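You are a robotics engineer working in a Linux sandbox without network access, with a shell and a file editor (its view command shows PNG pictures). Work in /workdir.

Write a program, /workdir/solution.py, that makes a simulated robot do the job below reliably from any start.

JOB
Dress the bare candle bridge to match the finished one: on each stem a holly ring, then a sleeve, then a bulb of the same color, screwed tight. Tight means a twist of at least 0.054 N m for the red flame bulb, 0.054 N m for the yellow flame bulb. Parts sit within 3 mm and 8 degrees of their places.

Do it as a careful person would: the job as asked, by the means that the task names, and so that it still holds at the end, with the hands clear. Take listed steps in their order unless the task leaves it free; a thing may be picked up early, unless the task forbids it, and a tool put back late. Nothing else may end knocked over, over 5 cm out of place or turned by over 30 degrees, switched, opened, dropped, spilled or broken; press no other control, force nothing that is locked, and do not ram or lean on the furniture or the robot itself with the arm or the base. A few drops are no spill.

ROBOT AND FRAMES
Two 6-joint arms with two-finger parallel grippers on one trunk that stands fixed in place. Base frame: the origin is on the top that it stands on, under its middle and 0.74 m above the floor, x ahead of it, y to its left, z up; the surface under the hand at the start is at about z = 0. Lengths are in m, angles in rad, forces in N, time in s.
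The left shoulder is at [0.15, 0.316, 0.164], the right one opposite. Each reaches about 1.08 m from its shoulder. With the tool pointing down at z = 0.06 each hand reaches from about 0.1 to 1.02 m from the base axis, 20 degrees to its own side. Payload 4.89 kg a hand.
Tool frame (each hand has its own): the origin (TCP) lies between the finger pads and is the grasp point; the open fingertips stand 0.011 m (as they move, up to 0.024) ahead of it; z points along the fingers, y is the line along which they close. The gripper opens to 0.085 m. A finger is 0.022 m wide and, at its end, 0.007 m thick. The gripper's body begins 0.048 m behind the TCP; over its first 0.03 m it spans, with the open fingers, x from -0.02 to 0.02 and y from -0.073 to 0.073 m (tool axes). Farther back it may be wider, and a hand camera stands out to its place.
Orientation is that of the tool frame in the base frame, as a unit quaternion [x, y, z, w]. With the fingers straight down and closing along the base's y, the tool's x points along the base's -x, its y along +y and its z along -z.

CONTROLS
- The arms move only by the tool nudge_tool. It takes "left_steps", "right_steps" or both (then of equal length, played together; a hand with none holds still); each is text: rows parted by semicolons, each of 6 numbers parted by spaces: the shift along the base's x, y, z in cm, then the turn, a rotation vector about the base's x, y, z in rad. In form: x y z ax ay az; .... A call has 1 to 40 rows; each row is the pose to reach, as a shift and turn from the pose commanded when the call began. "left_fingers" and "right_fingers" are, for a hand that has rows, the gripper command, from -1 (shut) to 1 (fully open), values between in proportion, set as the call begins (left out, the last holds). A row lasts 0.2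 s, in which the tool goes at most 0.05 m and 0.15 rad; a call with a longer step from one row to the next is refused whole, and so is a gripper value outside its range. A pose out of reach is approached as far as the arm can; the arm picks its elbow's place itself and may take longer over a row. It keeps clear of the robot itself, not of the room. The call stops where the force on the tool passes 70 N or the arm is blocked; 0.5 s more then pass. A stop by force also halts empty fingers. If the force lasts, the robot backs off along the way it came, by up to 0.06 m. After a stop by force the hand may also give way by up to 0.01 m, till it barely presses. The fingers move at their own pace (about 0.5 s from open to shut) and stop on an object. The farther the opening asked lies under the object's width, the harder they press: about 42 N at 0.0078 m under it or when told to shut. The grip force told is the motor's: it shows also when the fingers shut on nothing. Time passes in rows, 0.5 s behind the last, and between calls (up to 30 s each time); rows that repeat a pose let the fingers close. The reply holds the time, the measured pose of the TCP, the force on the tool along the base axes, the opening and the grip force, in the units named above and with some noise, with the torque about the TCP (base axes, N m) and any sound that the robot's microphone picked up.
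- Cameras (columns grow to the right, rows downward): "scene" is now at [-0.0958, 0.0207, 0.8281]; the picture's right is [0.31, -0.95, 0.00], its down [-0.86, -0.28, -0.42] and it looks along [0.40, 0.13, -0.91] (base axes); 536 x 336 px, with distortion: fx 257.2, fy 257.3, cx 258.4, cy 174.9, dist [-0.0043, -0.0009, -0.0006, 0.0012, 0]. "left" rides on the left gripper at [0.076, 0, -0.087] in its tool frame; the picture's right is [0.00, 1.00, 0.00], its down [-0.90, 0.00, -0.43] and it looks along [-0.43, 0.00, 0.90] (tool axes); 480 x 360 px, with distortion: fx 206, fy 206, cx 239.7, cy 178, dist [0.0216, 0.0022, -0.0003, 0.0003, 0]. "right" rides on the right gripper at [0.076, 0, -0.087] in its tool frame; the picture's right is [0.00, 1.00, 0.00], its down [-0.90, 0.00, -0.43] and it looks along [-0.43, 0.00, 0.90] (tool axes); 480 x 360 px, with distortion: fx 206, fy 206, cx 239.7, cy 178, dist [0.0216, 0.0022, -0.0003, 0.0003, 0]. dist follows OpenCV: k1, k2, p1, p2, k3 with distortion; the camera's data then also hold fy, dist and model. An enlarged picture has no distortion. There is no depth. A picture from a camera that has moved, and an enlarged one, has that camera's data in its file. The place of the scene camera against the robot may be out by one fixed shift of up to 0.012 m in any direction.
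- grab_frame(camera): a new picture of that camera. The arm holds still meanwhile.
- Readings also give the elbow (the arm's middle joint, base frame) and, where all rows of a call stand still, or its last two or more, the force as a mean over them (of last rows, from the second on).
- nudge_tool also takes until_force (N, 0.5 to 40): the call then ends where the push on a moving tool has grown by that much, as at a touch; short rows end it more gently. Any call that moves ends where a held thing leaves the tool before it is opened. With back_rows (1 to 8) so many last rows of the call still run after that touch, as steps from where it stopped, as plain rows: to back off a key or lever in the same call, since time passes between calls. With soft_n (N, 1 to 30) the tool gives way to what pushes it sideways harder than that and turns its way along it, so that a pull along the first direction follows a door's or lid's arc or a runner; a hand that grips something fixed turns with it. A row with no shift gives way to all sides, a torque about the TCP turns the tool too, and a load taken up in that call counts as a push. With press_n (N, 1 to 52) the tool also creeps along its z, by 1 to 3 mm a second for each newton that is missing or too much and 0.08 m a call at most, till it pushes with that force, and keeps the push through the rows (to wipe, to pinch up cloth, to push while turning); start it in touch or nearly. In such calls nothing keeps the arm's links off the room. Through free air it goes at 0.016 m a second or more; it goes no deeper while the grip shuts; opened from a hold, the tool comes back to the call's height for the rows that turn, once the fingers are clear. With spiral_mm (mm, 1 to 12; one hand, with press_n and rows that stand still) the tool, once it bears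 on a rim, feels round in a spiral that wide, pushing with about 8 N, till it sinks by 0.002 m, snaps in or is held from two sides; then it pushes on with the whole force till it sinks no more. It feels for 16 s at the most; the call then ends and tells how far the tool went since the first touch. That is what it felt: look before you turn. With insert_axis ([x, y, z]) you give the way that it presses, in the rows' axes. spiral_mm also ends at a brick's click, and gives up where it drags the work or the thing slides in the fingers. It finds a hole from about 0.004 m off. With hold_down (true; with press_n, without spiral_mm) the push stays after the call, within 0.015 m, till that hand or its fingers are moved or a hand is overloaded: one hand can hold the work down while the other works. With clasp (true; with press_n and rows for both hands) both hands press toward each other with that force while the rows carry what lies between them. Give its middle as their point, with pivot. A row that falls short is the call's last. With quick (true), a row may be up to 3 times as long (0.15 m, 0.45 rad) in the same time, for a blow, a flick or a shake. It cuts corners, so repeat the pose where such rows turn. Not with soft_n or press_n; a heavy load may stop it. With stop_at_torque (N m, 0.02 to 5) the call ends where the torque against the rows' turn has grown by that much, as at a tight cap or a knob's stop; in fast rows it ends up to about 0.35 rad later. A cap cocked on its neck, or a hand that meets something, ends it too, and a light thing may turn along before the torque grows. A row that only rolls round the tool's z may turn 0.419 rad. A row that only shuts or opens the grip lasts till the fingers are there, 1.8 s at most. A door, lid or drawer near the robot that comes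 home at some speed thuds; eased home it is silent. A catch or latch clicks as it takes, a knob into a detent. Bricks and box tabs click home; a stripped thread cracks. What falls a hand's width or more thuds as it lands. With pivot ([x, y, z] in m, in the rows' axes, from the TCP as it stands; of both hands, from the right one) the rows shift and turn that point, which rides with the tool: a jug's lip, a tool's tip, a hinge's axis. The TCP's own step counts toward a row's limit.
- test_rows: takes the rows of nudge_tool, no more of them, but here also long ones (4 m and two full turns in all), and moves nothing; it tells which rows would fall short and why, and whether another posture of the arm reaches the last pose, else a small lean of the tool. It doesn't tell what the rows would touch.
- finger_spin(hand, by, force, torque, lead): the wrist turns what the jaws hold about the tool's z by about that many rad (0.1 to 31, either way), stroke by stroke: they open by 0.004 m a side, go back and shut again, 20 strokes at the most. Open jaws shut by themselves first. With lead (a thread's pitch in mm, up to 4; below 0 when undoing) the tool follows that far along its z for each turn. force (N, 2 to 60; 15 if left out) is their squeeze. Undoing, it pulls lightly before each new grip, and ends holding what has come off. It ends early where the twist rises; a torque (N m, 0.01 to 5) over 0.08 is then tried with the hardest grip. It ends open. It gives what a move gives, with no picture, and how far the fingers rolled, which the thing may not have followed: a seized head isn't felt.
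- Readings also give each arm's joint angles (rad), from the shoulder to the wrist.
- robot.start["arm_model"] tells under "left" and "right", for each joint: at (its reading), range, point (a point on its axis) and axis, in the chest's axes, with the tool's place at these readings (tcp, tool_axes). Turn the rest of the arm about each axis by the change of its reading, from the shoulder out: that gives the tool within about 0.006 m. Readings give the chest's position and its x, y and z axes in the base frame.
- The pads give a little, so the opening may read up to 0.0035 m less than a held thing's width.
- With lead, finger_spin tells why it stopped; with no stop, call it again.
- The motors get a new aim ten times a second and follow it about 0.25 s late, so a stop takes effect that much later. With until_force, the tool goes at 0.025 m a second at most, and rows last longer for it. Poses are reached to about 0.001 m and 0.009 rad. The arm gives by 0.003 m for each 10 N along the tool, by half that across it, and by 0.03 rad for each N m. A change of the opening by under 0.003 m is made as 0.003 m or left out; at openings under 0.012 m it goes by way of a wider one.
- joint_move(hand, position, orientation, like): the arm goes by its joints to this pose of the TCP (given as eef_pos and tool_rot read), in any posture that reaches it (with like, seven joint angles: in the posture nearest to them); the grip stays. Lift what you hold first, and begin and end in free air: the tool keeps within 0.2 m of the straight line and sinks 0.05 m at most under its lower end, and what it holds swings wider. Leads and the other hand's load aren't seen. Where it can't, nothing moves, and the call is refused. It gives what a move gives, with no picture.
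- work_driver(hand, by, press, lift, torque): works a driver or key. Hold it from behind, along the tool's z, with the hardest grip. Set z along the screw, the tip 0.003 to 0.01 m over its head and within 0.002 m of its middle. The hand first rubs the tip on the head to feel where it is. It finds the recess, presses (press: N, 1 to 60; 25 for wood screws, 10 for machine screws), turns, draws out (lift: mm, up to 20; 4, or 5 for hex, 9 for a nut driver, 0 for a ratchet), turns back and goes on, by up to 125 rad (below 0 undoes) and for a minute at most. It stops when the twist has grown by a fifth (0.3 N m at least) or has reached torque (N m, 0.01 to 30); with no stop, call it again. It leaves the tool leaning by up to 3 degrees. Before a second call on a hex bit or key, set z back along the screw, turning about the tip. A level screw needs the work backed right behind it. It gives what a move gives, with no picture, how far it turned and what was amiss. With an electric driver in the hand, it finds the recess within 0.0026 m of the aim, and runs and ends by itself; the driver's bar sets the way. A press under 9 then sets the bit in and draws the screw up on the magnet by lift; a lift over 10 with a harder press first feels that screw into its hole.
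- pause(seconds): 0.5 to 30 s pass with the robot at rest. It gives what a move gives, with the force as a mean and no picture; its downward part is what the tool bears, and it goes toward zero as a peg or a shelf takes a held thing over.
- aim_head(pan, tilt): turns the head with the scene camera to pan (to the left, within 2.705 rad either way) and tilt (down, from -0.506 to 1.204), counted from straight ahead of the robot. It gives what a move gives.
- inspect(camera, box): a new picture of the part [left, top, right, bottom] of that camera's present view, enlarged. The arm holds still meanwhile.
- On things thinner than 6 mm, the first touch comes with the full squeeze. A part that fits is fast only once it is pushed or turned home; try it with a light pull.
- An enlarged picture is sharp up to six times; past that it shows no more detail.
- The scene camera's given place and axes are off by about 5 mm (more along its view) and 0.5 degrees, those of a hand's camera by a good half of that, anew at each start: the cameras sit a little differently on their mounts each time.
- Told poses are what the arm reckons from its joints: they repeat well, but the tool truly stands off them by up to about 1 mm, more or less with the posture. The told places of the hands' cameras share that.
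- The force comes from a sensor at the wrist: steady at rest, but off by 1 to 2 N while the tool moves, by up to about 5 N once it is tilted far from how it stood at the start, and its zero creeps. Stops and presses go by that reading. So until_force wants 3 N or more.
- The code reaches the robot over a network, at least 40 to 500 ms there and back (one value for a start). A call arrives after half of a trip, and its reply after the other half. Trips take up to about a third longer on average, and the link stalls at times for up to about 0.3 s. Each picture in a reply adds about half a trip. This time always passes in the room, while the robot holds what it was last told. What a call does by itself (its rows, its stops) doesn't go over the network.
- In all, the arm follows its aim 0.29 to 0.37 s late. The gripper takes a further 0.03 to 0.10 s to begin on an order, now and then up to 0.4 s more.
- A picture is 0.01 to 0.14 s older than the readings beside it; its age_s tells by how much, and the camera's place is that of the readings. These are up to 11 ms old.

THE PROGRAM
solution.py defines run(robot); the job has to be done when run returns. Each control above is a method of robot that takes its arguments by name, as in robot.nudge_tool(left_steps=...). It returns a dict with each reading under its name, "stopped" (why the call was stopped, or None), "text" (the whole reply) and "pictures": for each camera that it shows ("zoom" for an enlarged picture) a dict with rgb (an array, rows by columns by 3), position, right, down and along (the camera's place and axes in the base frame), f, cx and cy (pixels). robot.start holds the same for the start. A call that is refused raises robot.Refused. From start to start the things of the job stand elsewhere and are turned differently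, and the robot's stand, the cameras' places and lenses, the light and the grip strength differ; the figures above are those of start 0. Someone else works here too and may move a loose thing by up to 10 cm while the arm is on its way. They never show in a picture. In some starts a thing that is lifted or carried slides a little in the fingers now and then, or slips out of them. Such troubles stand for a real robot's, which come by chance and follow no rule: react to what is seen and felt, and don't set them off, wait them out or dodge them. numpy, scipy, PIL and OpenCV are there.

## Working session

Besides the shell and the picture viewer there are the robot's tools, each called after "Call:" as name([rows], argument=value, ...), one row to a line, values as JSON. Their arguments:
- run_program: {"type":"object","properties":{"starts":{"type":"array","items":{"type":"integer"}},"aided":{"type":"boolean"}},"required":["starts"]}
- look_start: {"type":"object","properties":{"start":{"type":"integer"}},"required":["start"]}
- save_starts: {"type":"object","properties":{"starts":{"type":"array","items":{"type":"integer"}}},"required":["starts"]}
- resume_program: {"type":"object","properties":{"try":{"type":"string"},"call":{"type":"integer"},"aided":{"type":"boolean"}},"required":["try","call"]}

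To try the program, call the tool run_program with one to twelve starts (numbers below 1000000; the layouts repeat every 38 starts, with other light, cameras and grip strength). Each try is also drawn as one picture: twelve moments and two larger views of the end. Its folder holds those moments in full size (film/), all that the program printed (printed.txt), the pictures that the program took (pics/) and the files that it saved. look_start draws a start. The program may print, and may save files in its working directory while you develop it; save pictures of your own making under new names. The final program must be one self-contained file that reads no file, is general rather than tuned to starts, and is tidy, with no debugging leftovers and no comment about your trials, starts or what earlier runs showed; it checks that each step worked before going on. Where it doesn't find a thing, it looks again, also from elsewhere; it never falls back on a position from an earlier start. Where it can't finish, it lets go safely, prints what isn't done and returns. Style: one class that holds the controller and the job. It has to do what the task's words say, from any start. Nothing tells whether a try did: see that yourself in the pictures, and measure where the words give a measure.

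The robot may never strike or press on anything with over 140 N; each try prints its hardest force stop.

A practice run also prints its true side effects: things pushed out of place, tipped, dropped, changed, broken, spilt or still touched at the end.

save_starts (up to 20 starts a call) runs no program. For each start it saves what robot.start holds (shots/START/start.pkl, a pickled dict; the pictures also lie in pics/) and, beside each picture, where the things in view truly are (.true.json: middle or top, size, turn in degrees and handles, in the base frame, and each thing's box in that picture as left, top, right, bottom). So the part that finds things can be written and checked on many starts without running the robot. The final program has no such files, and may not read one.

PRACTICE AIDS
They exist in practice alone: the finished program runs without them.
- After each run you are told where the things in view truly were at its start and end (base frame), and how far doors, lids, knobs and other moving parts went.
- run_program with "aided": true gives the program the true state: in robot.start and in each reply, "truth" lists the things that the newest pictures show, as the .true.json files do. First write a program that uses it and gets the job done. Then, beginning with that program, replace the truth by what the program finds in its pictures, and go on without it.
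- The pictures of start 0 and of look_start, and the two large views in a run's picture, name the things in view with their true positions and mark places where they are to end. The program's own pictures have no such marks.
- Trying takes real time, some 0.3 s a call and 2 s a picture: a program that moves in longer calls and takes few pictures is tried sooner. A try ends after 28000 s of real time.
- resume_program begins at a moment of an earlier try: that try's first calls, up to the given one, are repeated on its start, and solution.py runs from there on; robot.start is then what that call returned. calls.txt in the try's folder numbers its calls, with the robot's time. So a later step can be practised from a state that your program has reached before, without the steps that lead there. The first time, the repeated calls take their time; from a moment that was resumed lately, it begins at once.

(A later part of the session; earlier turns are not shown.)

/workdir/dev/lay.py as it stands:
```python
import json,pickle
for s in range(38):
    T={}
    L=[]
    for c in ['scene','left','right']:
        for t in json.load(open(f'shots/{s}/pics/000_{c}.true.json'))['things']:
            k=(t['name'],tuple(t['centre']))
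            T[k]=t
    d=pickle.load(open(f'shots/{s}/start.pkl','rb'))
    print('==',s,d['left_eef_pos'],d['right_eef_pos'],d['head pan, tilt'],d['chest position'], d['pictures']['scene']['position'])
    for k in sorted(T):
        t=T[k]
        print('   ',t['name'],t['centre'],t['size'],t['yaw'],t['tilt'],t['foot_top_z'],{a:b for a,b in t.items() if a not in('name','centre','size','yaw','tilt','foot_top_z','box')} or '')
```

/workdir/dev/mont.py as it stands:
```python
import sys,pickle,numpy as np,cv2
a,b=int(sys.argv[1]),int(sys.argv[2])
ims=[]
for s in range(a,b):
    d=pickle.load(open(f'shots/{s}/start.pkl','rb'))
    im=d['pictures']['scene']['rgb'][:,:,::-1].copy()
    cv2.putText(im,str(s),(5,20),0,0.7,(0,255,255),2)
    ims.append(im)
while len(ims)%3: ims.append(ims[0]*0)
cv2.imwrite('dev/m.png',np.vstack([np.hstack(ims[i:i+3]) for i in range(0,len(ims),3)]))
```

View /workdir/dev/m.png

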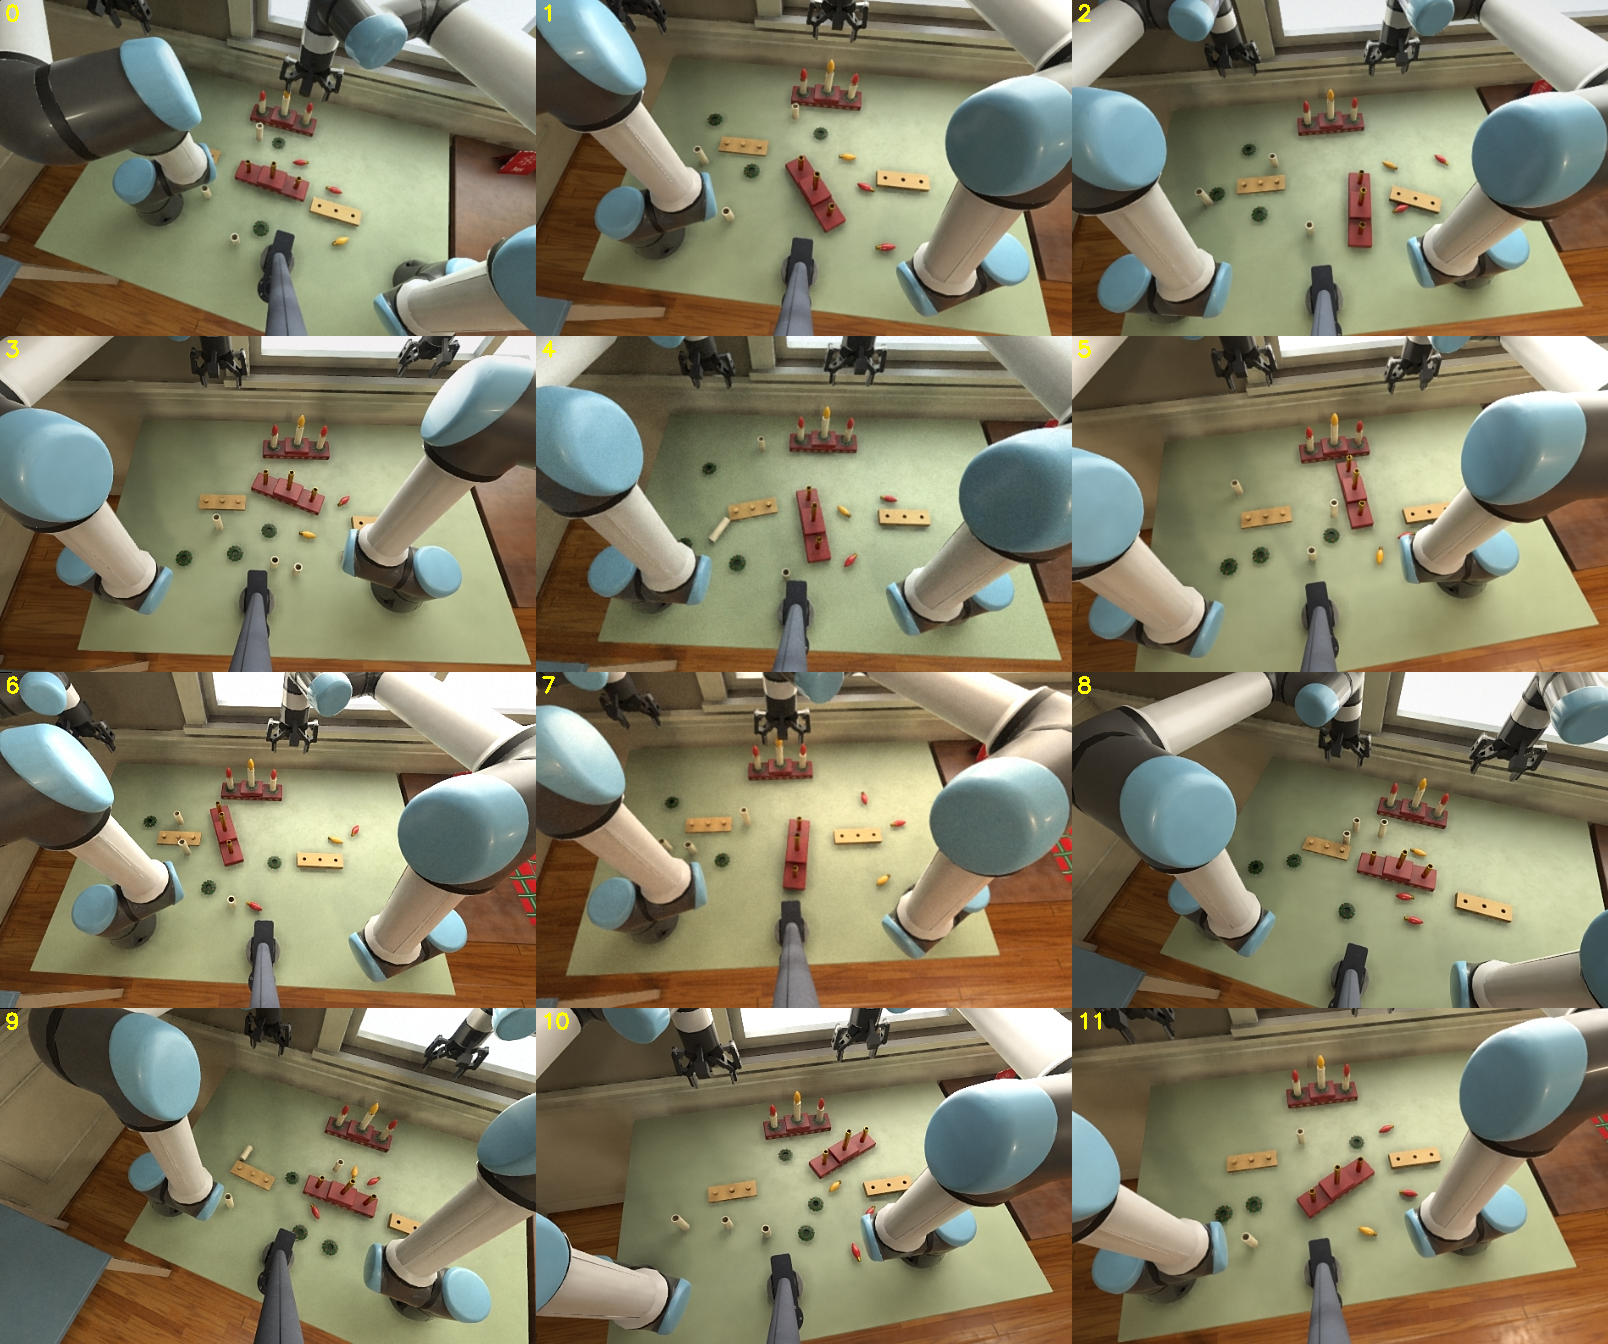

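```bash
cd /workdir; python3 dev/lay.py > dev/lay.txt; sed -n 171,520p dev/lay.txt | sed 's/\[0.25, 0.072, 0.1..\]//; s/\[0.05, 0.05, 0.012\]//; s/\[0.022, 0.022, 0.057\]//; s/\[0.024, 0.024, 0.0.*5\] \(-\?[0-9]*\.0\)/\1/; s/candle //; s/flame //' | cut -c1-90
```

```text
    short sleeve [0.187, 0.025, 0.03] [0.024, 0.024, 0.06] -135.0 0 [0.0, 0.06] 
    short sleeve [0.383, 0.418, 0.03] [0.024, 0.024, 0.06] -145.0 0 [0.0, 0.06] 
    tall sleeve [0.502, 0.093, 0.043] -139.0 0 [0.0, 0.085] 
    yellow bulb [0.175, -0.366, 0.011]  -73.0 90 [0.0, 0.022] 
== 13 [0.5447, 0.1357, 0.3495] [0.524, -0.3403, 0.3401] [-0.033, 1.121] [0.0, 0.0, 0.1641]
    bare bridge [0.411, -0.076, 0.071]  100.0 0 [0.0, 0.142] 
    bulb holder [0.31, -0.34, 0.01] [0.16, 0.05, 0.02] -90.0 0 [0.0, 0.02] 
    finished bridge [0.61, -0.08, 0.093]  -90.0 0 [0.0, 0.186] 
    holly ring [0.247, 0.319, 0.006]  -2.0 0 [0.0, 0.012] 
    holly ring [0.26, 0.124, 0.006]  166.0 0 [0.0, 0.012] 
    holly ring [0.266, 0.009, 0.006]  67.0 0 [0.0, 0.012] 
    peg board [0.38, 0.18, 0.013] [0.16, 0.056, 0.026] -90.0 0 [0.0, 0.026] 
    red bulb [0.174, -0.127, 0.011]  21.0 90 [0.0, 0.022] 
    red bulb [0.415, -0.324, 0.011]  -95.0 90 [-0.003, 0.024] 
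    short sleeve [0.111, 0.2, 0.03] [0.024, 0.024, 0.06] -105.0 0 [0.0, 0.06] 
    short sleeve [0.283, -0.077, 0.03] [0.024, 0.024, 0.06] 19.0 0 [0.0, 0.06] 
    tall sleeve [0.226, 0.194, 0.043] 100.0 0 [0.0, 0.085] 
== 14 [0.6255, 0.3384, 0.2645] [0.5347, -0.1679, 0.3595] [0.504, 1.201] [0.0, 0.0001, 0.16
    bare bridge [0.295, 0.033, 0.071]  -8.0 0 [0.0, 0.142] 
    finished bridge [0.51, 0.02, 0.093]  -90.0 0 [0.0, 0.186] 
    holly ring [0.081, 0.104, 0.006]  90.0 0 [0.0, 0.012] 
    holly ring [0.112, 0.194, 0.006]  -56.0 0 [0.0, 0.012] 
    peg board [0.28, 0.28, 0.013] [0.16, 0.056, 0.026] -90.0 0 [0.0, 0.026] 
    red bulb [0.171, -0.104, 0.011]  -72.0 90 [0.0, 0.022] 
    red bulb [0.329, -0.106, 0.011]  -58.0 90 [-0.003, 0.024] 
    short sleeve [0.095, -0.031, 0.03] [0.024, 0.024, 0.06] 44.0 0 [0.0, 0.06] 
    short sleeve [0.339, 0.147, 0.03] [0.024, 0.024, 0.06] 30.0 0 [0.0, 0.06] 
    tall sleeve [0.266, 0.151, 0.043] -107.0 0 [0.0, 0.085] 
    yellow bulb [0.068, -0.186, 0.011]  132.0 90 [0.0, 0.022] 
== 15 [0.4665, 0.3114, 0.2979] [0.5444, -0.1364, 0.2812] [0.202, 1.145] [-0.0001, -0.0001,
    bare bridge [0.23, -0.024, 0.071]  178.0 0 [0.0, 0.142] 
    bulb holder [0.21, -0.24, 0.01] [0.16, 0.05, 0.02] -90.0 0 [0.0, 0.02] 
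    finished bridge [0.51, 0.02, 0.093]  -90.0 0 [0.0, 0.186] 
    holly ring [0.205, 0.27, 0.006]  -109.0 0 [0.0, 0.012] 
    holly ring [0.238, 0.41, 0.006]  0.0 0 [0.0, 0.012] 
    holly ring [0.417, 0.02, 0.006]  -93.0 0 [0.0, 0.012] 
    peg board [0.28, 0.28, 0.013] [0.16, 0.056, 0.026] -90.0 0 [0.0, 0.026] 
    red bulb [0.1, -0.18, 0.011]  161.0 90 [0.0, 0.022] 
    red bulb [0.354, -0.097, 0.011]  -95.0 90 [0.0, 0.022] 
    short sleeve [0.074, 0.105, 0.03] [0.024, 0.024, 0.06] -110.0 0 [0.0, 0.06] 
    short sleeve [0.504, 0.183, 0.03] [0.024, 0.024, 0.06] 100.0 0 [0.0, 0.06] 
    tall sleeve [0.243, 0.154, 0.043] 52.0 0 [0.0, 0.085] 
    yellow bulb [0.374, -0.163, 0.011]  11.0 90 [0.0, 0.022] 
== 16 [0.5132, 0.3093, 0.3309] [0.5778, -0.1885, 0.2669] [0.101, 1.101] [0.0001, 0.0, 0.16
    bare bridge [0.408, -0.071, 0.071]  94.0 0 [0.0, 0.142] 
    bulb holder [0.31, -0.34, 0.01] [0.16, 0.05, 0.02] -90.0 0 [0.0, 0.02] 
    finished bridge [0.61, -0.08, 0.093]  -90.0 0 [0.0, 0.186] 
    holly ring [0.211, 0.092, 0.006]  164.0 0 [0.0, 0.012] 
    holly ring [0.282, 0.35, 0.006]  -3.0 0 [0.0, 0.012] 
    peg board [0.38, 0.18, 0.013] [0.16, 0.056, 0.026] -90.0 0 [0.0, 0.026] 
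    red bulb [0.159, -0.032, 0.011]  -167.0 90 [-0.003, 0.024] 
    red bulb [0.231, -0.351, 0.011]  41.0 90 [0.0, 0.022] 
    short sleeve [0.303, 0.06, 0.03] [0.024, 0.024, 0.06] 117.0 0 [0.0, 0.06] 
    short sleeve [0.427, 0.32, 0.03] [0.024, 0.024, 0.06] -52.0 0 [0.0, 0.06] 
    tall sleeve [0.478, 0.18, 0.043] 80.0 0 [0.0, 0.085] 
    yellow bulb [0.238, -0.134, 0.011]  166.0 90 [0.0, 0.022] 
== 17 [0.471, 0.5832, 0.3091] [0.4725, 0.0442, 0.2832] [0.045, 1.061] [0.0001, -0.0001, 0.
    bare bridge [0.405, 0.008, 0.071]  157.0 0 [0.0, 0.142] 
    bulb holder [0.31, -0.19, 0.01] [0.16, 0.05, 0.02] -90.0 0 [0.0, 0.02] 
    finished bridge [0.61, 0.07, 0.093]  -90.0 0 [0.0, 0.186] 
    holly ring [0.177, 0.022, 0.006]  93.0 0 [0.0, 0.012] 
    holly ring [0.197, 0.117, 0.006]  -43.0 0 [0.0, 0.012] 
    holly ring [0.343, 0.199, 0.006]  -40.0 0 [0.0, 0.012] 
    peg board [0.38, 0.33, 0.013] [0.16, 0.056, 0.026] -90.0 0 [0.0, 0.026] 
    red bulb [0.205, -0.288, 0.011]  -162.0 90 [0.0, 0.022] 
    red bulb [0.404, -0.224, 0.011]  -43.0 90 [-0.003, 0.026] 
    short sleeve [0.2, 0.206, 0.03] [0.024, 0.024, 0.06] 34.0 0 [0.0, 0.06] 
    tall sleeve [0.307, 0.334, 0.043] 158.0 0 [0.0, 0.085] 
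    yellow bulb [0.174, -0.106, 0.011]  101.0 90 [0.0, 0.022] 
== 18 [0.6591, 0.3166, 0.3051] [0.5853, -0.2986, 0.3221] [0.218, 1.127] [0.0001, 0.0, 0.16
    bare bridge [0.326, -0.099, 0.071]  -92.0 0 [0.0, 0.142] 
    bulb holder [0.31, -0.34, 0.01] [0.16, 0.05, 0.02] -90.0 0 [0.0, 0.02] 
    finished bridge [0.61, -0.08, 0.093]  -90.0 0 [0.0, 0.186] 
    holly ring [0.287, 0.193, 0.006]  -87.0 0 [0.0, 0.012] 
    holly ring [0.296, 0.108, 0.006]  -61.0 0 [0.0, 0.012] 
    holly ring [0.503, 0.226, 0.006]  -94.0 0 [0.0, 0.012] 
    peg board [0.38, 0.18, 0.013] [0.16, 0.056, 0.026] -90.0 0 [0.0, 0.026] 
    red bulb [0.167, -0.053, 0.011]  121.0 90 [-0.003, 0.024] 
    red bulb [0.421, -0.123, 0.011]  -19.0 90 [0.0, 0.022] 
    short sleeve [0.231, -0.073, 0.03] [0.024, 0.024, 0.06] -97.0 0 [0.0, 0.06] 
    tall sleeve [0.105, 0.006, 0.043] 58.0 0 [0.0, 0.085] 
    yellow bulb [0.241, -0.115, 0.011]  -179.0 90 [0.0, 0.022] 
== 19 [0.4696, 0.4936, 0.2802] [0.5612, 0.0051, 0.3041] [0.063, 1.223] [-0.0001, -0.0002, 
    bare bridge [0.297, 0.058, 0.071]  83.0 0 [0.0, 0.142] 
    finished bridge [0.46, 0.12, 0.093]  -90.0 0 [0.0, 0.186] 
    holly ring [0.132, 0.269, 0.006]  -11.0 0 [0.0, 0.012] 
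    holly ring [0.307, 0.458, 0.006]  -166.0 0 [0.0, 0.012] 
    holly ring [0.403, 0.327, 0.006]  60.0 0 [0.0, 0.012] 
    red bulb [0.164, 0.003, 0.011]  160.0 90 [-0.004, 0.026] 
    red bulb [0.217, -0.256, 0.011]  -70.0 90 [0.0, 0.022] 
    short sleeve [-0.002, 0.185, 0.03] [0.024, 0.024, 0.06] 156.0 0 [0.0, 0.06] 
    short sleeve [0.213, 0.187, 0.03] [0.024, 0.024, 0.06] -8.0 0 [0.0, 0.06] 
    tall sleeve [0.174, 0.068, 0.043] -171.0 0 [0.0, 0.085] 
    yellow bulb [0.003, -0.13, 0.011]  141.0 90 [0.0, 0.022] 
== 20 [0.6349, 0.2494, 0.2934] [0.4904, -0.2723, 0.2949] [0.047, 1.194] [-0.0001, -0.0, 0.
    bare bridge [0.253, -0.122, 0.071]  178.0 0 [0.0, 0.142] 
    bulb holder [0.26, -0.39, 0.01] [0.16, 0.05, 0.02] -90.0 0 [0.0, 0.02] 
    finished bridge [0.56, -0.13, 0.093]  -90.0 0 [0.0, 0.186] 
    holly ring [0.008, 0.098, 0.006]  -74.0 0 [0.0, 0.012] 
    holly ring [0.164, -0.018, 0.006]  108.0 0 [0.0, 0.012] 
    holly ring [0.409, 0.142, 0.006]  -148.0 0 [0.0, 0.012] 
    peg board [0.33, 0.13, 0.013] [0.16, 0.056, 0.026] -90.0 0 [0.0, 0.026] 
    red bulb [0.399, -0.433, 0.011]  -58.0 90 [-0.003, 0.024] 
    red bulb [0.43, -0.226, 0.011]  140.0 90 [0.0, 0.022] 
    short sleeve [0.228, 0.243, 0.03] [0.024, 0.024, 0.06] -163.0 0 [0.0, 0.06] 
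    short sleeve [0.455, 0.033, 0.03] [0.024, 0.024, 0.06] 96.0 0 [0.0, 0.06] 
    tall sleeve [0.232, 0.172, 0.043] -49.0 0 [0.0, 0.085] 
    yellow bulb [0.174, -0.249, 0.011]  146.0 90 [0.0, 0.022] 
== 21 [0.5523, 0.3133, 0.2992] [0.5434, -0.14, 0.2814] [-0.094, 1.086] [0.0001, 0.0001, 0.
    bare bridge [0.421, -0.048, 0.071]  -26.0 0 [0.0, 0.142] 
    bulb holder [0.31, -0.34, 0.01] [0.16, 0.05, 0.02] -90.0 0 [0.0, 0.02] 
    finished bridge [0.61, -0.08, 0.093]  -90.0 0 [0.0, 0.186] 
    holly ring [0.156, -0.012, 0.006]  4.0 0 [0.0, 0.012] 
    holly ring [0.164, 0.201, 0.006]  -90.0 0 [0.0, 0.012] 
    holly ring [0.372, 0.389, 0.006]  -136.0 0 [0.0, 0.012] 
    peg board [0.38, 0.18, 0.013] [0.16, 0.056, 0.026] -90.0 0 [0.0, 0.026] 
    red bulb [0.149, -0.291, 0.011]  77.0 90 [0.0, 0.022] 
    red bulb [0.249, -0.154, 0.011]  -52.0 90 [-0.004, 0.026] 
    short sleeve [0.295, 0.268, 0.03] [0.024, 0.024, 0.06] 59.0 0 [0.0, 0.06] 
    short sleeve [0.569, 0.127, 0.03] [0.024, 0.024, 0.06] 150.0 0 [0.0, 0.06] 
    tall sleeve [0.311, 0.149, 0.043] -71.0 0 [0.0, 0.085] 
    yellow bulb [0.411, -0.3, 0.011]  58.0 90 [0.0, 0.022] 
== 22 [0.5924, 0.0538, 0.301] [0.5932, -0.4831, 0.3239] [-0.178, 1.096] [0.0, -0.0, 0.164]
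    bare bridge [0.424, -0.199, 0.071]  85.0 0 [0.0, 0.142] 
    bulb holder [0.31, -0.34, 0.01] [0.16, 0.05, 0.02] -90.0 0 [0.0, 0.02] 
    finished bridge [0.61, -0.08, 0.093]  -90.0 0 [0.0, 0.186] 
    holly ring [0.175, 0.147, 0.006]  139.0 0 [0.0, 0.012] 
    holly ring [0.265, 0.219, 0.006]  109.0 0 [0.0, 0.012] 
    holly ring [0.389, -0.024, 0.006]  -107.0 0 [0.0, 0.012] 
    peg board [0.386, 0.201, 0.013] [0.16, 0.056, 0.026] -65.0 0 [0.0, 0.026] 
    red bulb [0.191, -0.031, 0.011]  -135.0 90 [0.0, 0.022] 
    red bulb [0.278, -0.23, 0.011]  167.0 90 [0.0, 0.022] 
    short sleeve [0.289, 0.069, 0.03] [0.024, 0.024, 0.06] 147.0 0 [0.0, 0.06] 
    short sleeve [0.362, 0.25, 0.04] [0.024, 0.024, 0.06] -30.0 0 [0.01, 0.07] 
    tall sleeve [0.329, -0.089, 0.043] -17.0 0 [0.0, 0.085] 
== 23 [0.5188, 0.543, 0.277] [0.4744, 0.0028, 0.2863] [0.056, 1.197] [-0.0001, -0.0001, 0.
    bare bridge [0.232, 0.032, 0.071]  -88.0 0 [0.0, 0.142] 
    finished bridge [0.51, 0.02, 0.093]  -90.0 0 [0.0, 0.186] 
    holly ring [0.021, 0.155, 0.006]  172.0 0 [0.0, 0.012] 
    holly ring [0.028, 0.251, 0.006]  -103.0 0 [0.0, 0.012] 
    holly ring [0.424, 0.158, 0.006]  0.0 0 [0.0, 0.012] 
    red bulb [0.202, -0.37, 0.011]  153.0 90 [0.0, 0.022] 
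    red bulb [0.339, 0.148, 0.011]  98.0 90 [0.0, 0.022] 
    short sleeve [0.094, 0.001, 0.03] [0.024, 0.024, 0.06] -109.0 0 [0.0, 0.06] 
    short sleeve [0.321, 0.431, 0.03] [0.024, 0.024, 0.06] -128.0 0 [0.0, 0.06] 
    tall sleeve [0.32, 0.289, 0.011] -121.0 90 [-0.005, 0.028] 
    yellow bulb [0.337, -0.009, 0.011]  149.0 90 [0.0, 0.022] 
== 24 [0.6383, 0.4429, 0.3133] [0.5327, -0.1756, 0.3459] [0.152, 1.068] [-0.0001, 0.0001, 
    bare bridge [0.339, -0.152, 0.071]  -88.0 0 [0.0, 0.142] 
    finished bridge [0.51, -0.03, 0.093]  -90.0 0 [0.0, 0.186] 
    holly ring [0.107, 0.026, 0.006]  108.0 0 [0.0, 0.012] 
    holly ring [0.157, -0.062, 0.006]  68.0 0 [0.0, 0.012] 
    red bulb [0.276, -0.327, 0.011]  -36.0 90 [-0.003, 0.024] 
    red bulb [0.377, 0.051, 0.011]  -99.0 90 [0.0, 0.022] 
    short sleeve [0.023, 0.249, 0.03] [0.024, 0.024, 0.06] -52.0 0 [0.0, 0.06] 
    short sleeve [0.132, 0.204, 0.03] [0.024, 0.024, 0.06] -111.0 0 [0.0, 0.06] 
    tall sleeve [0.36, 0.238, 0.043] 129.0 0 [0.0, 0.085] 
    yellow bulb [0.162, -0.145, 0.011]  163.0 90 [0.0, 0.022] 
== 25 [0.5313, 0.1799, 0.3201] [0.5102, -0.2327, 0.2978] [-0.024, 1.105] [0.0001, -0.0001,
    bare bridge [0.382, -0.058, 0.071]  -2.0 0 [0.0, 0.142] 
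    bulb holder [0.31, -0.34, 0.01] [0.16, 0.05, 0.02] -90.0 0 [0.0, 0.02] 
    finished bridge [0.61, -0.08, 0.093]  -90.0 0 [0.0, 0.186] 
    holly ring [0.108, 0.034, 0.006]  106.0 0 [0.0, 0.012] 
    holly ring [0.254, 0.28, 0.006]  149.0 0 [0.0, 0.012] 
    holly ring [0.465, 0.049, 0.006]  -70.0 0 [0.0, 0.012] 
    peg board [0.38, 0.18, 0.013] [0.16, 0.056, 0.026] -90.0 0 [0.0, 0.026] 
    red bulb [0.376, -0.204, 0.011]  95.0 90 [-0.003, 0.024] 
    red bulb [0.445, -0.487, 0.011]  13.0 90 [0.0, 0.022] 
    short sleeve [0.25, 0.046, 0.03] [0.024, 0.024, 0.06] -16.0 0 [0.0, 0.06] 
    short sleeve [0.307, 0.16, 0.03] [0.024, 0.024, 0.06] 47.0 0 [0.0, 0.06] 
    tall sleeve [0.399, 0.048, 0.043] -83.0 0 [0.0, 0.085] 
    yellow bulb [0.283, -0.21, 0.011]  -179.0 90 [0.0, 0.022] 
== 26 [0.4975, 0.3402, 0.3572] [0.5511, -0.1035, 0.3388] [0.119, 1.138] [-0.0, 0.0001, 0.1
    bare bridge [0.358, 0.03, 0.071]  -94.0 0 [0.0, 0.142] 
    bulb holder [0.26, -0.19, 0.01] [0.16, 0.05, 0.02] -90.0 0 [0.0, 0.02] 
    finished bridge [0.56, 0.07, 0.093]  -90.0 0 [0.0, 0.186] 
    holly ring [0.155, 0.171, 0.006]  -34.0 0 [0.0, 0.012] 
    holly ring [0.252, 0.289, 0.006]  167.0 0 [0.0, 0.012] 
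    peg board [0.33, 0.33, 0.013] [0.16, 0.056, 0.026] -90.0 0 [0.0, 0.026] 
    red bulb [0.124, -0.007, 0.011]  -119.0 90 [-0.003, 0.024] 
    red bulb [0.257, 0.077, 0.011]  62.0 90 [0.0, 0.022] 
    short sleeve [0.191, 0.358, 0.03] [0.024, 0.024, 0.06] -155.0 0 [0.0, 0.06] 
    short sleeve [0.465, 0.175, 0.03] [0.024, 0.024, 0.06] 0.0 0 [0.0, 0.06] 
    tall sleeve [0.27, 0.144, 0.043] -59.0 0 [0.0, 0.085] 
    yellow bulb [0.402, -0.261, 0.011]  59.0 90 [0.0, 0.022] 
== 27 [0.5015, 0.2515, 0.3618] [0.4663, -0.0904, 0.348] [0.22, 1.091] [-0.0, -0.0001, 0.16
    bare bridge [0.411, 0.046, 0.071]  112.0 0 [0.0, 0.142] 
    bulb holder [0.31, -0.24, 0.01] [0.16, 0.05, 0.02] -90.0 0 [0.0, 0.02] 
    finished bridge [0.61, 0.02, 0.093]  -90.0 0 [0.0, 0.186] 
    holly ring [0.208, -0.064, 0.006]  32.0 0 [0.0, 0.012] 
    holly ring [0.244, 0.252, 0.006]  83.0 0 [0.0, 0.012] 
    holly ring [0.481, 0.426, 0.006]  -29.0 0 [0.0, 0.012] 
    peg board [0.38, 0.28, 0.013] [0.16, 0.056, 0.026] -90.0 0 [0.0, 0.026] 
    red bulb [0.205, -0.206, 0.011]  50.0 90 [-0.003, 0.024] 
    red bulb [0.224, -0.26, 0.011]  -12.0 90 [-0.003, 0.024] 
    short sleeve [0.163, 0.1, 0.03] [0.024, 0.024, 0.06] -72.0 0 [0.0, 0.06] 
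    short sleeve [0.24, 0.125, 0.03] [0.024, 0.024, 0.06] 53.0 0 [0.0, 0.06] 
    tall sleeve [0.288, 0.084, 0.043] 80.0 0 [0.0, 0.085] 
    yellow bulb [0.408, -0.179, 0.011]  -126.0 90 [0.0, 0.022] 
== 28 [0.5082, 0.2376, 0.2908] [0.647, -0.3242, 0.2767] [-0.269, 1.093] [-0.0001, -0.0001,
    bare bridge [0.365, -0.097, 0.071]  175.0 0 [0.0, 0.142] 
    finished bridge [0.56, -0.13, 0.093]  -90.0 0 [0.0, 0.186] 
    holly ring [0.142, -0.041, 0.006]  79.0 0 [0.0, 0.012] 
    holly ring [0.439, 0.086, 0.006]  -173.0 0 [0.0, 0.012] 
    holly ring [0.515, 0.105, 0.006]  70.0 0 [0.0, 0.012] 
    peg board [0.33, 0.13, 0.013] [0.16, 0.056, 0.026] -90.0 0 [0.0, 0.026] 
    red bulb [0.358, -0.26, 0.011]  165.0 90 [-0.005, 0.027] 
    short sleeve [0.18, 0.053, 0.03] [0.024, 0.024, 0.06] -43.0 0 [0.0, 0.06] 
    short sleeve [0.199, 0.313, 0.03] [0.024, 0.024, 0.06] 50.0 0 [0.0, 0.06] 
    tall sleeve [0.424, -0.009, 0.043] -61.0 0 [0.0, 0.085] 
    yellow bulb [0.306, -0.196, 0.011]  52.0 90 [0.0, 0.022] 
== 29 [0.5471, 0.1234, 0.3473] [0.5327, -0.4346, 0.3453] [-0.089, 1.22] [-0.0001, -0.0001,
    bare bridge [0.286, -0.129, 0.071]  -86.0 0 [0.0, 0.142] 
    bulb holder [0.26, -0.39, 0.01] [0.16, 0.05, 0.02] -90.0 0 [0.0, 0.02] 
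    finished bridge [0.56, -0.13, 0.093]  -90.0 0 [0.0, 0.186] 
    holly ring [0.082, 0.162, 0.006]  166.0 0 [0.0, 0.012] 
    holly ring [0.091, -0.054, 0.006]  -79.0 0 [0.0, 0.012] 
    holly ring [0.166, -0.116, 0.006]  -172.0 0 [0.0, 0.012] 
    red bulb [0.411, -0.409, 0.011]  -55.0 90 [0.0, 0.022] 
    short sleeve [0.005, 0.193, 0.03] [0.024, 0.024, 0.06] 87.0 0 [0.0, 0.06] 
    short sleeve [0.166, 0.109, 0.012] [0.024, 0.024, 0.06] -99.0 90 [-0.005, 0.029] 
    tall sleeve [0.36, -0.064, 0.043] 6.0 0 [0.0, 0.085] 
    yellow bulb [0.396, -0.326, 0.011]  61.0 90 [0.0, 0.022] 
== 30 [0.5995, 0.2595, 0.2971] [0.5202, -0.2114, 0.3312] [0.166, 1.138] [-0.0001, 0.0001, 
    bare bridge [0.415, -0.043, 0.071]  6.0 0 [0.0, 0.142] 
    bulb holder [0.31, -0.29, 0.01] [0.16, 0.05, 0.02] -90.0 0 [0.0, 0.02] 
    finished bridge [0.61, -0.03, 0.093]  -90.0 0 [0.0, 0.186] 
    holly ring [0.179, 0.091, 0.006]  17.0 0 [0.0, 0.012] 
    holly ring [0.274, 0.293, 0.006]  132.0 0 [0.0, 0.012] 
    holly ring [0.477, 0.259, 0.006]  -30.0 0 [0.0, 0.012] 
    peg board [0.38, 0.23, 0.013] [0.16, 0.056, 0.026] -90.0 0 [0.0, 0.026] 
    red bulb [0.238, -0.034, 0.011]  83.0 90 [0.0, 0.022] 
    red bulb [0.403, -0.285, 0.011]  22.0 90 [-0.003, 0.024] 
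    short sleeve [0.328, 0.387, 0.03] [0.024, 0.024, 0.06] -115.0 0 [0.0, 0.06] 
    short sleeve [0.358, -0.174, 0.03] [0.024, 0.024, 0.06] 156.0 0 [0.0, 0.06] 
    tall sleeve [0.246, 0.197, 0.043] -36.0 0 [0.0, 0.085] 
    yellow bulb [0.097, -0.203, 0.011]  168.0 90 [0.0, 0.022] 
== 31 [0.5545, 0.3288, 0.2731] [0.5209, -0.2084, 0.2866] [-0.063, 1.143] [-0.0, -0.0001, 0
    bare bridge [0.305, -0.069, 0.071]  -91.0 0 [0.0, 0.142] 
    bulb holder [0.31, -0.34, 0.01] [0.16, 0.05, 0.02] -90.0 0 [0.0, 0.02] 
    finished bridge [0.61, -0.08, 0.093]  -90.0 0 [0.0, 0.186] 
    holly ring [0.158, 0.278, 0.006]  -23.0 0 [0.0, 0.012] 
    holly ring [0.21, 0.0, 0.006]  -118.0 0 [0.0, 0.012] 
    holly ring [0.437, -0.092, 0.006]  109.0 0 [0.0, 0.012] 
    peg board [0.38, 0.18, 0.013] [0.16, 0.056, 0.026] -90.0 0 [0.0, 0.026] 
    red bulb [0.19, -0.229, 0.011]  17.0 90 [-0.005, 0.027] 
    red bulb [0.405, 0.03, 0.011]  172.0 90 [0.0, 0.022] 
    short sleeve [0.204, 0.199, 0.03] [0.024, 0.024, 0.06] -109.0 0 [0.0, 0.06] 
    short sleeve [0.313, 0.109, 0.03] [0.024, 0.024, 0.06] -122.0 0 [0.0, 0.06] 
    tall sleeve [0.198, 0.124, 0.043] -58.0 0 [0.0, 0.085] 
    yellow bulb [0.183, -0.122, 0.011]  -113.0 90 [0.0, 0.022] 
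== 32 [0.3743, 0.5383, 0.2733] [0.4749, 0.0085, 0.3263] [-0.014, 1.161] [-0.0002, 0.0002, 
    bare bridge [0.329, 0.154, 0.071]  -92.0 0 [0.0, 0.142] 
    bulb holder [0.31, -0.14, 0.01] [0.16, 0.05, 0.02] -90.0 0 [0.0, 0.02] 
    finished bridge [0.61, 0.12, 0.093]  -90.0 0 [0.0, 0.186] 
    holly ring [0.095, 0.164, 0.006]  -105.0 0 [0.0, 0.012] 
    holly ring [0.433, 0.13, 0.006]  115.0 0 [0.0, 0.012] 
    holly ring [0.483, 0.248, 0.006]  170.0 0 [0.0, 0.012] 
    peg board [0.38, 0.38, 0.013] [0.16, 0.056, 0.026] -90.0 0 [0.0, 0.026] 
    red bulb [0.148, -0.284, 0.011]  -103.0 90 [-0.003, 0.024] 
    red bulb [0.204, 0.012, 0.011]  -180.0 90 [0.0, 0.022] 
    short sleeve [0.2, 0.432, 0.03] [0.024, 0.024, 0.06] 153.0 0 [0.0, 0.06] 
    short sleeve [0.486, 0.115, 0.03] [0.024, 0.024, 0.06] 95.0 0 [0.0, 0.06] 
    tall sleeve [0.29, 0.399, 0.043] -160.0 0 [0.0, 0.085] 
    yellow bulb [0.392, -0.02, 0.011]  84.0 90 [0.0, 0.022] 
== 33 [0.5294, 0.3609, 0.2876] [0.5228, -0.2047, 0.2928] [0.161, 1.155] [0.0001, -0.0001, 
    bare bridge [0.26, -0.115, 0.071]  -134.0 0 [0.0, 0.142] 
    bulb holder [0.21, -0.34, 0.01] [0.16, 0.05, 0.02] -90.0 0 [0.0, 0.02] 
    finished bridge [0.51, -0.08, 0.093]  -90.0 0 [0.0, 0.186] 
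    holly ring [0.377, 0.328, 0.006]  -135.0 0 [0.0, 0.012] 
    holly ring [0.38, 0.082, 0.006]  13.0 0 [0.0, 0.012] 
    peg board [0.28, 0.18, 0.013] [0.16, 0.056, 0.026] -90.0 0 [0.0, 0.026] 
    red bulb [0.292, -0.32, 0.011]  179.0 90 [-0.004, 0.026] 
    red bulb [0.423, -0.188, 0.011]  -83.0 90 [0.0, 0.022] 
    short sleeve [0.127, 0.156, 0.03] [0.024, 0.024, 0.06] 78.0 0 [0.0, 0.06] 
    short sleeve [0.22, 0.203, 0.03] [0.024, 0.024, 0.06] 120.0 0 [0.0, 0.06] 
    tall sleeve [0.293, 0.302, 0.011] -73.0 90 [-0.005, 0.028] 
    yellow bulb [0.363, -0.286, 0.011]  67.0 90 [0.0, 0.022] 
== 34 [0.5, 0.2546, 0.3414] [0.5425, -0.144, 0.286] [0.293, 1.239] [0.0001, -0.0002, 0.164
    bare bridge [0.278, -0.032, 0.071]  176.0 0 [0.0, 0.142] 
    bulb holder [0.21, -0.24, 0.01] [0.16, 0.05, 0.02] -90.0 0 [0.0, 0.02] 
    finished bridge [0.51, 0.02, 0.093]  -90.0 0 [0.0, 0.186] 
    holly ring [0.098, 0.23, 0.006]  179.0 0 [0.0, 0.012] 
    holly ring [0.109, 0.154, 0.006]  -122.0 0 [0.0, 0.012] 
    holly ring [0.372, 0.406, 0.006]  -152.0 0 [0.0, 0.012] 
    peg board [0.28, 0.28, 0.013] [0.16, 0.056, 0.026] -90.0 0 [0.0, 0.026] 
    red bulb [-0.009, -0.141, 0.011]  -48.0 90 [-0.003, 0.025] 
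    red bulb [0.089, -0.148, 0.011]  -105.0 90 [0.0, 0.022] 
    short sleeve [0.261, 0.069, 0.03] [0.024, 0.024, 0.06] -145.0 0 [0.0, 0.06] 
    short sleeve [0.375, 0.152, 0.03] [0.024, 0.024, 0.06] -168.0 0 [0.0, 0.06] 
    tall sleeve [0.216, 0.235, 0.043] -160.0 0 [0.0, 0.085] 
    yellow bulb [0.35, -0.229, 0.011]  -19.0 90 [0.0, 0.022] 
== 35 [0.5413, 0.3736, 0.3364] [0.5226, -0.2041, 0.3405] [-0.024, 1.075] [0.0, -0.0, 0.163
    bare bridge [0.301, 0.033, 0.071]  -87.0 0 [0.0, 0.142] 
    bulb holder [0.31, -0.24, 0.01] [0.16, 0.05, 0.02] -90.0 0 [0.0, 0.02] 
    finished bridge [0.61, 0.02, 0.093]  -90.0 0 [0.0, 0.186] 
    holly ring [0.285, 0.427, 0.006]  24.0 0 [0.0, 0.012] 
    holly ring [0.344, 0.252, 0.006]  -100.0 0 [0.0, 0.012] 
    holly ring [0.487, 0.012, 0.006]  156.0 0 [0.0, 0.012] 
    peg board [0.431, 0.279, 0.013] [0.16, 0.056, 0.026] -87.0 0 [0.0, 0.026] 
    red bulb [0.223, -0.414, 0.011]  -169.0 90 [0.0, 0.022] 
    red bulb [0.462, 0.047, 0.011]  82.0 90 [-0.003, 0.025] 
    short sleeve [0.197, 0.192, 0.03] [0.024, 0.024, 0.06] -86.0 0 [0.0, 0.06] 
    short sleeve [0.38, -0.043, 0.03] [0.024, 0.024, 0.06] -37.0 0 [0.0, 0.06] 
    tall sleeve [0.408, 0.148, 0.012] 162.0 90 [-0.004, 0.027] 
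    yellow bulb [0.193, -0.215, 0.011]  49.0 90 [0.0, 0.022] 
== 36 [0.5386, 0.1573, 0.2566] [0.5391, -0.2751, 0.2704] [-0.014, 1.063] [-0.0, 0.0002, 0.
    bare bridge [0.423, -0.074, 0.071]  -152.0 0 [0.0, 0.142] 
    bulb holder [0.31, -0.34, 0.01] [0.16, 0.05, 0.02] -90.0 0 [0.0, 0.02] 
    finished bridge [0.61, -0.08, 0.093]  -90.0 0 [0.0, 0.186] 
    holly ring [0.167, 0.212, 0.006]  -119.0 0 [0.0, 0.012] 
    holly ring [0.235, 0.112, 0.006]  80.0 0 [0.0, 0.012] 
    holly ring [0.466, 0.221, 0.006]  -178.0 0 [0.0, 0.012] 
    peg board [0.38, 0.18, 0.013] [0.16, 0.056, 0.026] -90.0 0 [0.0, 0.026] 
    red bulb [0.18, -0.01, 0.011]  122.0 90 [-0.003, 0.024] 
    red bulb [0.404, -0.326, 0.011]  -149.0 90 [0.0, 0.022] 
    short sleeve [0.261, -0.082, 0.03] [0.024, 0.024, 0.06] 47.0 0 [0.0, 0.06] 
    short sleeve [0.466, 0.094, 0.03] [0.024, 0.024, 0.06] 31.0 0 [0.0, 0.06] 
    tall sleeve [0.256, 0.226, 0.043] -80.0 0 [0.0, 0.085] 
    yellow bulb [0.43, -0.223, 0.011]  -19.0 90 [0.0, 0.022] 
== 37 [0.5001, 0.2544, 0.3165] [0.5391, -0.1546, 0.2977] [-0.246, 1.173] [-0.0001, -0.0, 0
    bare bridge [0.322, -0.055, 0.071]  -84.0 0 [0.0, 0.142] 
    bulb holder [0.31, -0.34, 0.01] [0.16, 0.05, 0.02] -90.0 0 [0.0, 0.02] 
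    finished bridge [0.61, -0.08, 0.093]  -90.0 0 [0.0, 0.186] 
    holly ring [0.118, 0.227, 0.006]  154.0 0 [0.0, 0.012] 
    holly ring [0.477, -0.056, 0.006]  122.0 0 [0.0, 0.012] 
    holly ring [0.492, 0.027, 0.006]  -179.0 0 [0.0, 0.012] 
    peg board [0.38, 0.18, 0.013] [0.16, 0.056, 0.026] -90.0 0 [0.0, 0.026] 
    red bulb [0.195, -0.33, 0.011]  -95.0 90 [0.0, 0.022] 
    short sleeve [0.226, -0.009, 0.03] [0.024, 0.024, 0.06] 87.0 0 [0.0, 0.06] 
    short sleeve [0.298, 0.318, 0.03] [0.024, 0.024, 0.06] 75.0 0 [0.0, 0.06] 
    tall sleeve [0.368, 0.284, 0.043] -136.0 0 [0.0, 0.085] 
    yellow bulb [0.408, -0.314, 0.011]  60.0 90 [0.0, 0.022] 
```

```bash
cd /workdir; python3 dev/mont.py 12 24; cp dev/m.png dev/m1.png; python3 dev/mont.py 24 38; cp dev/m.png dev/m2.png
```

```text
(no output)
```

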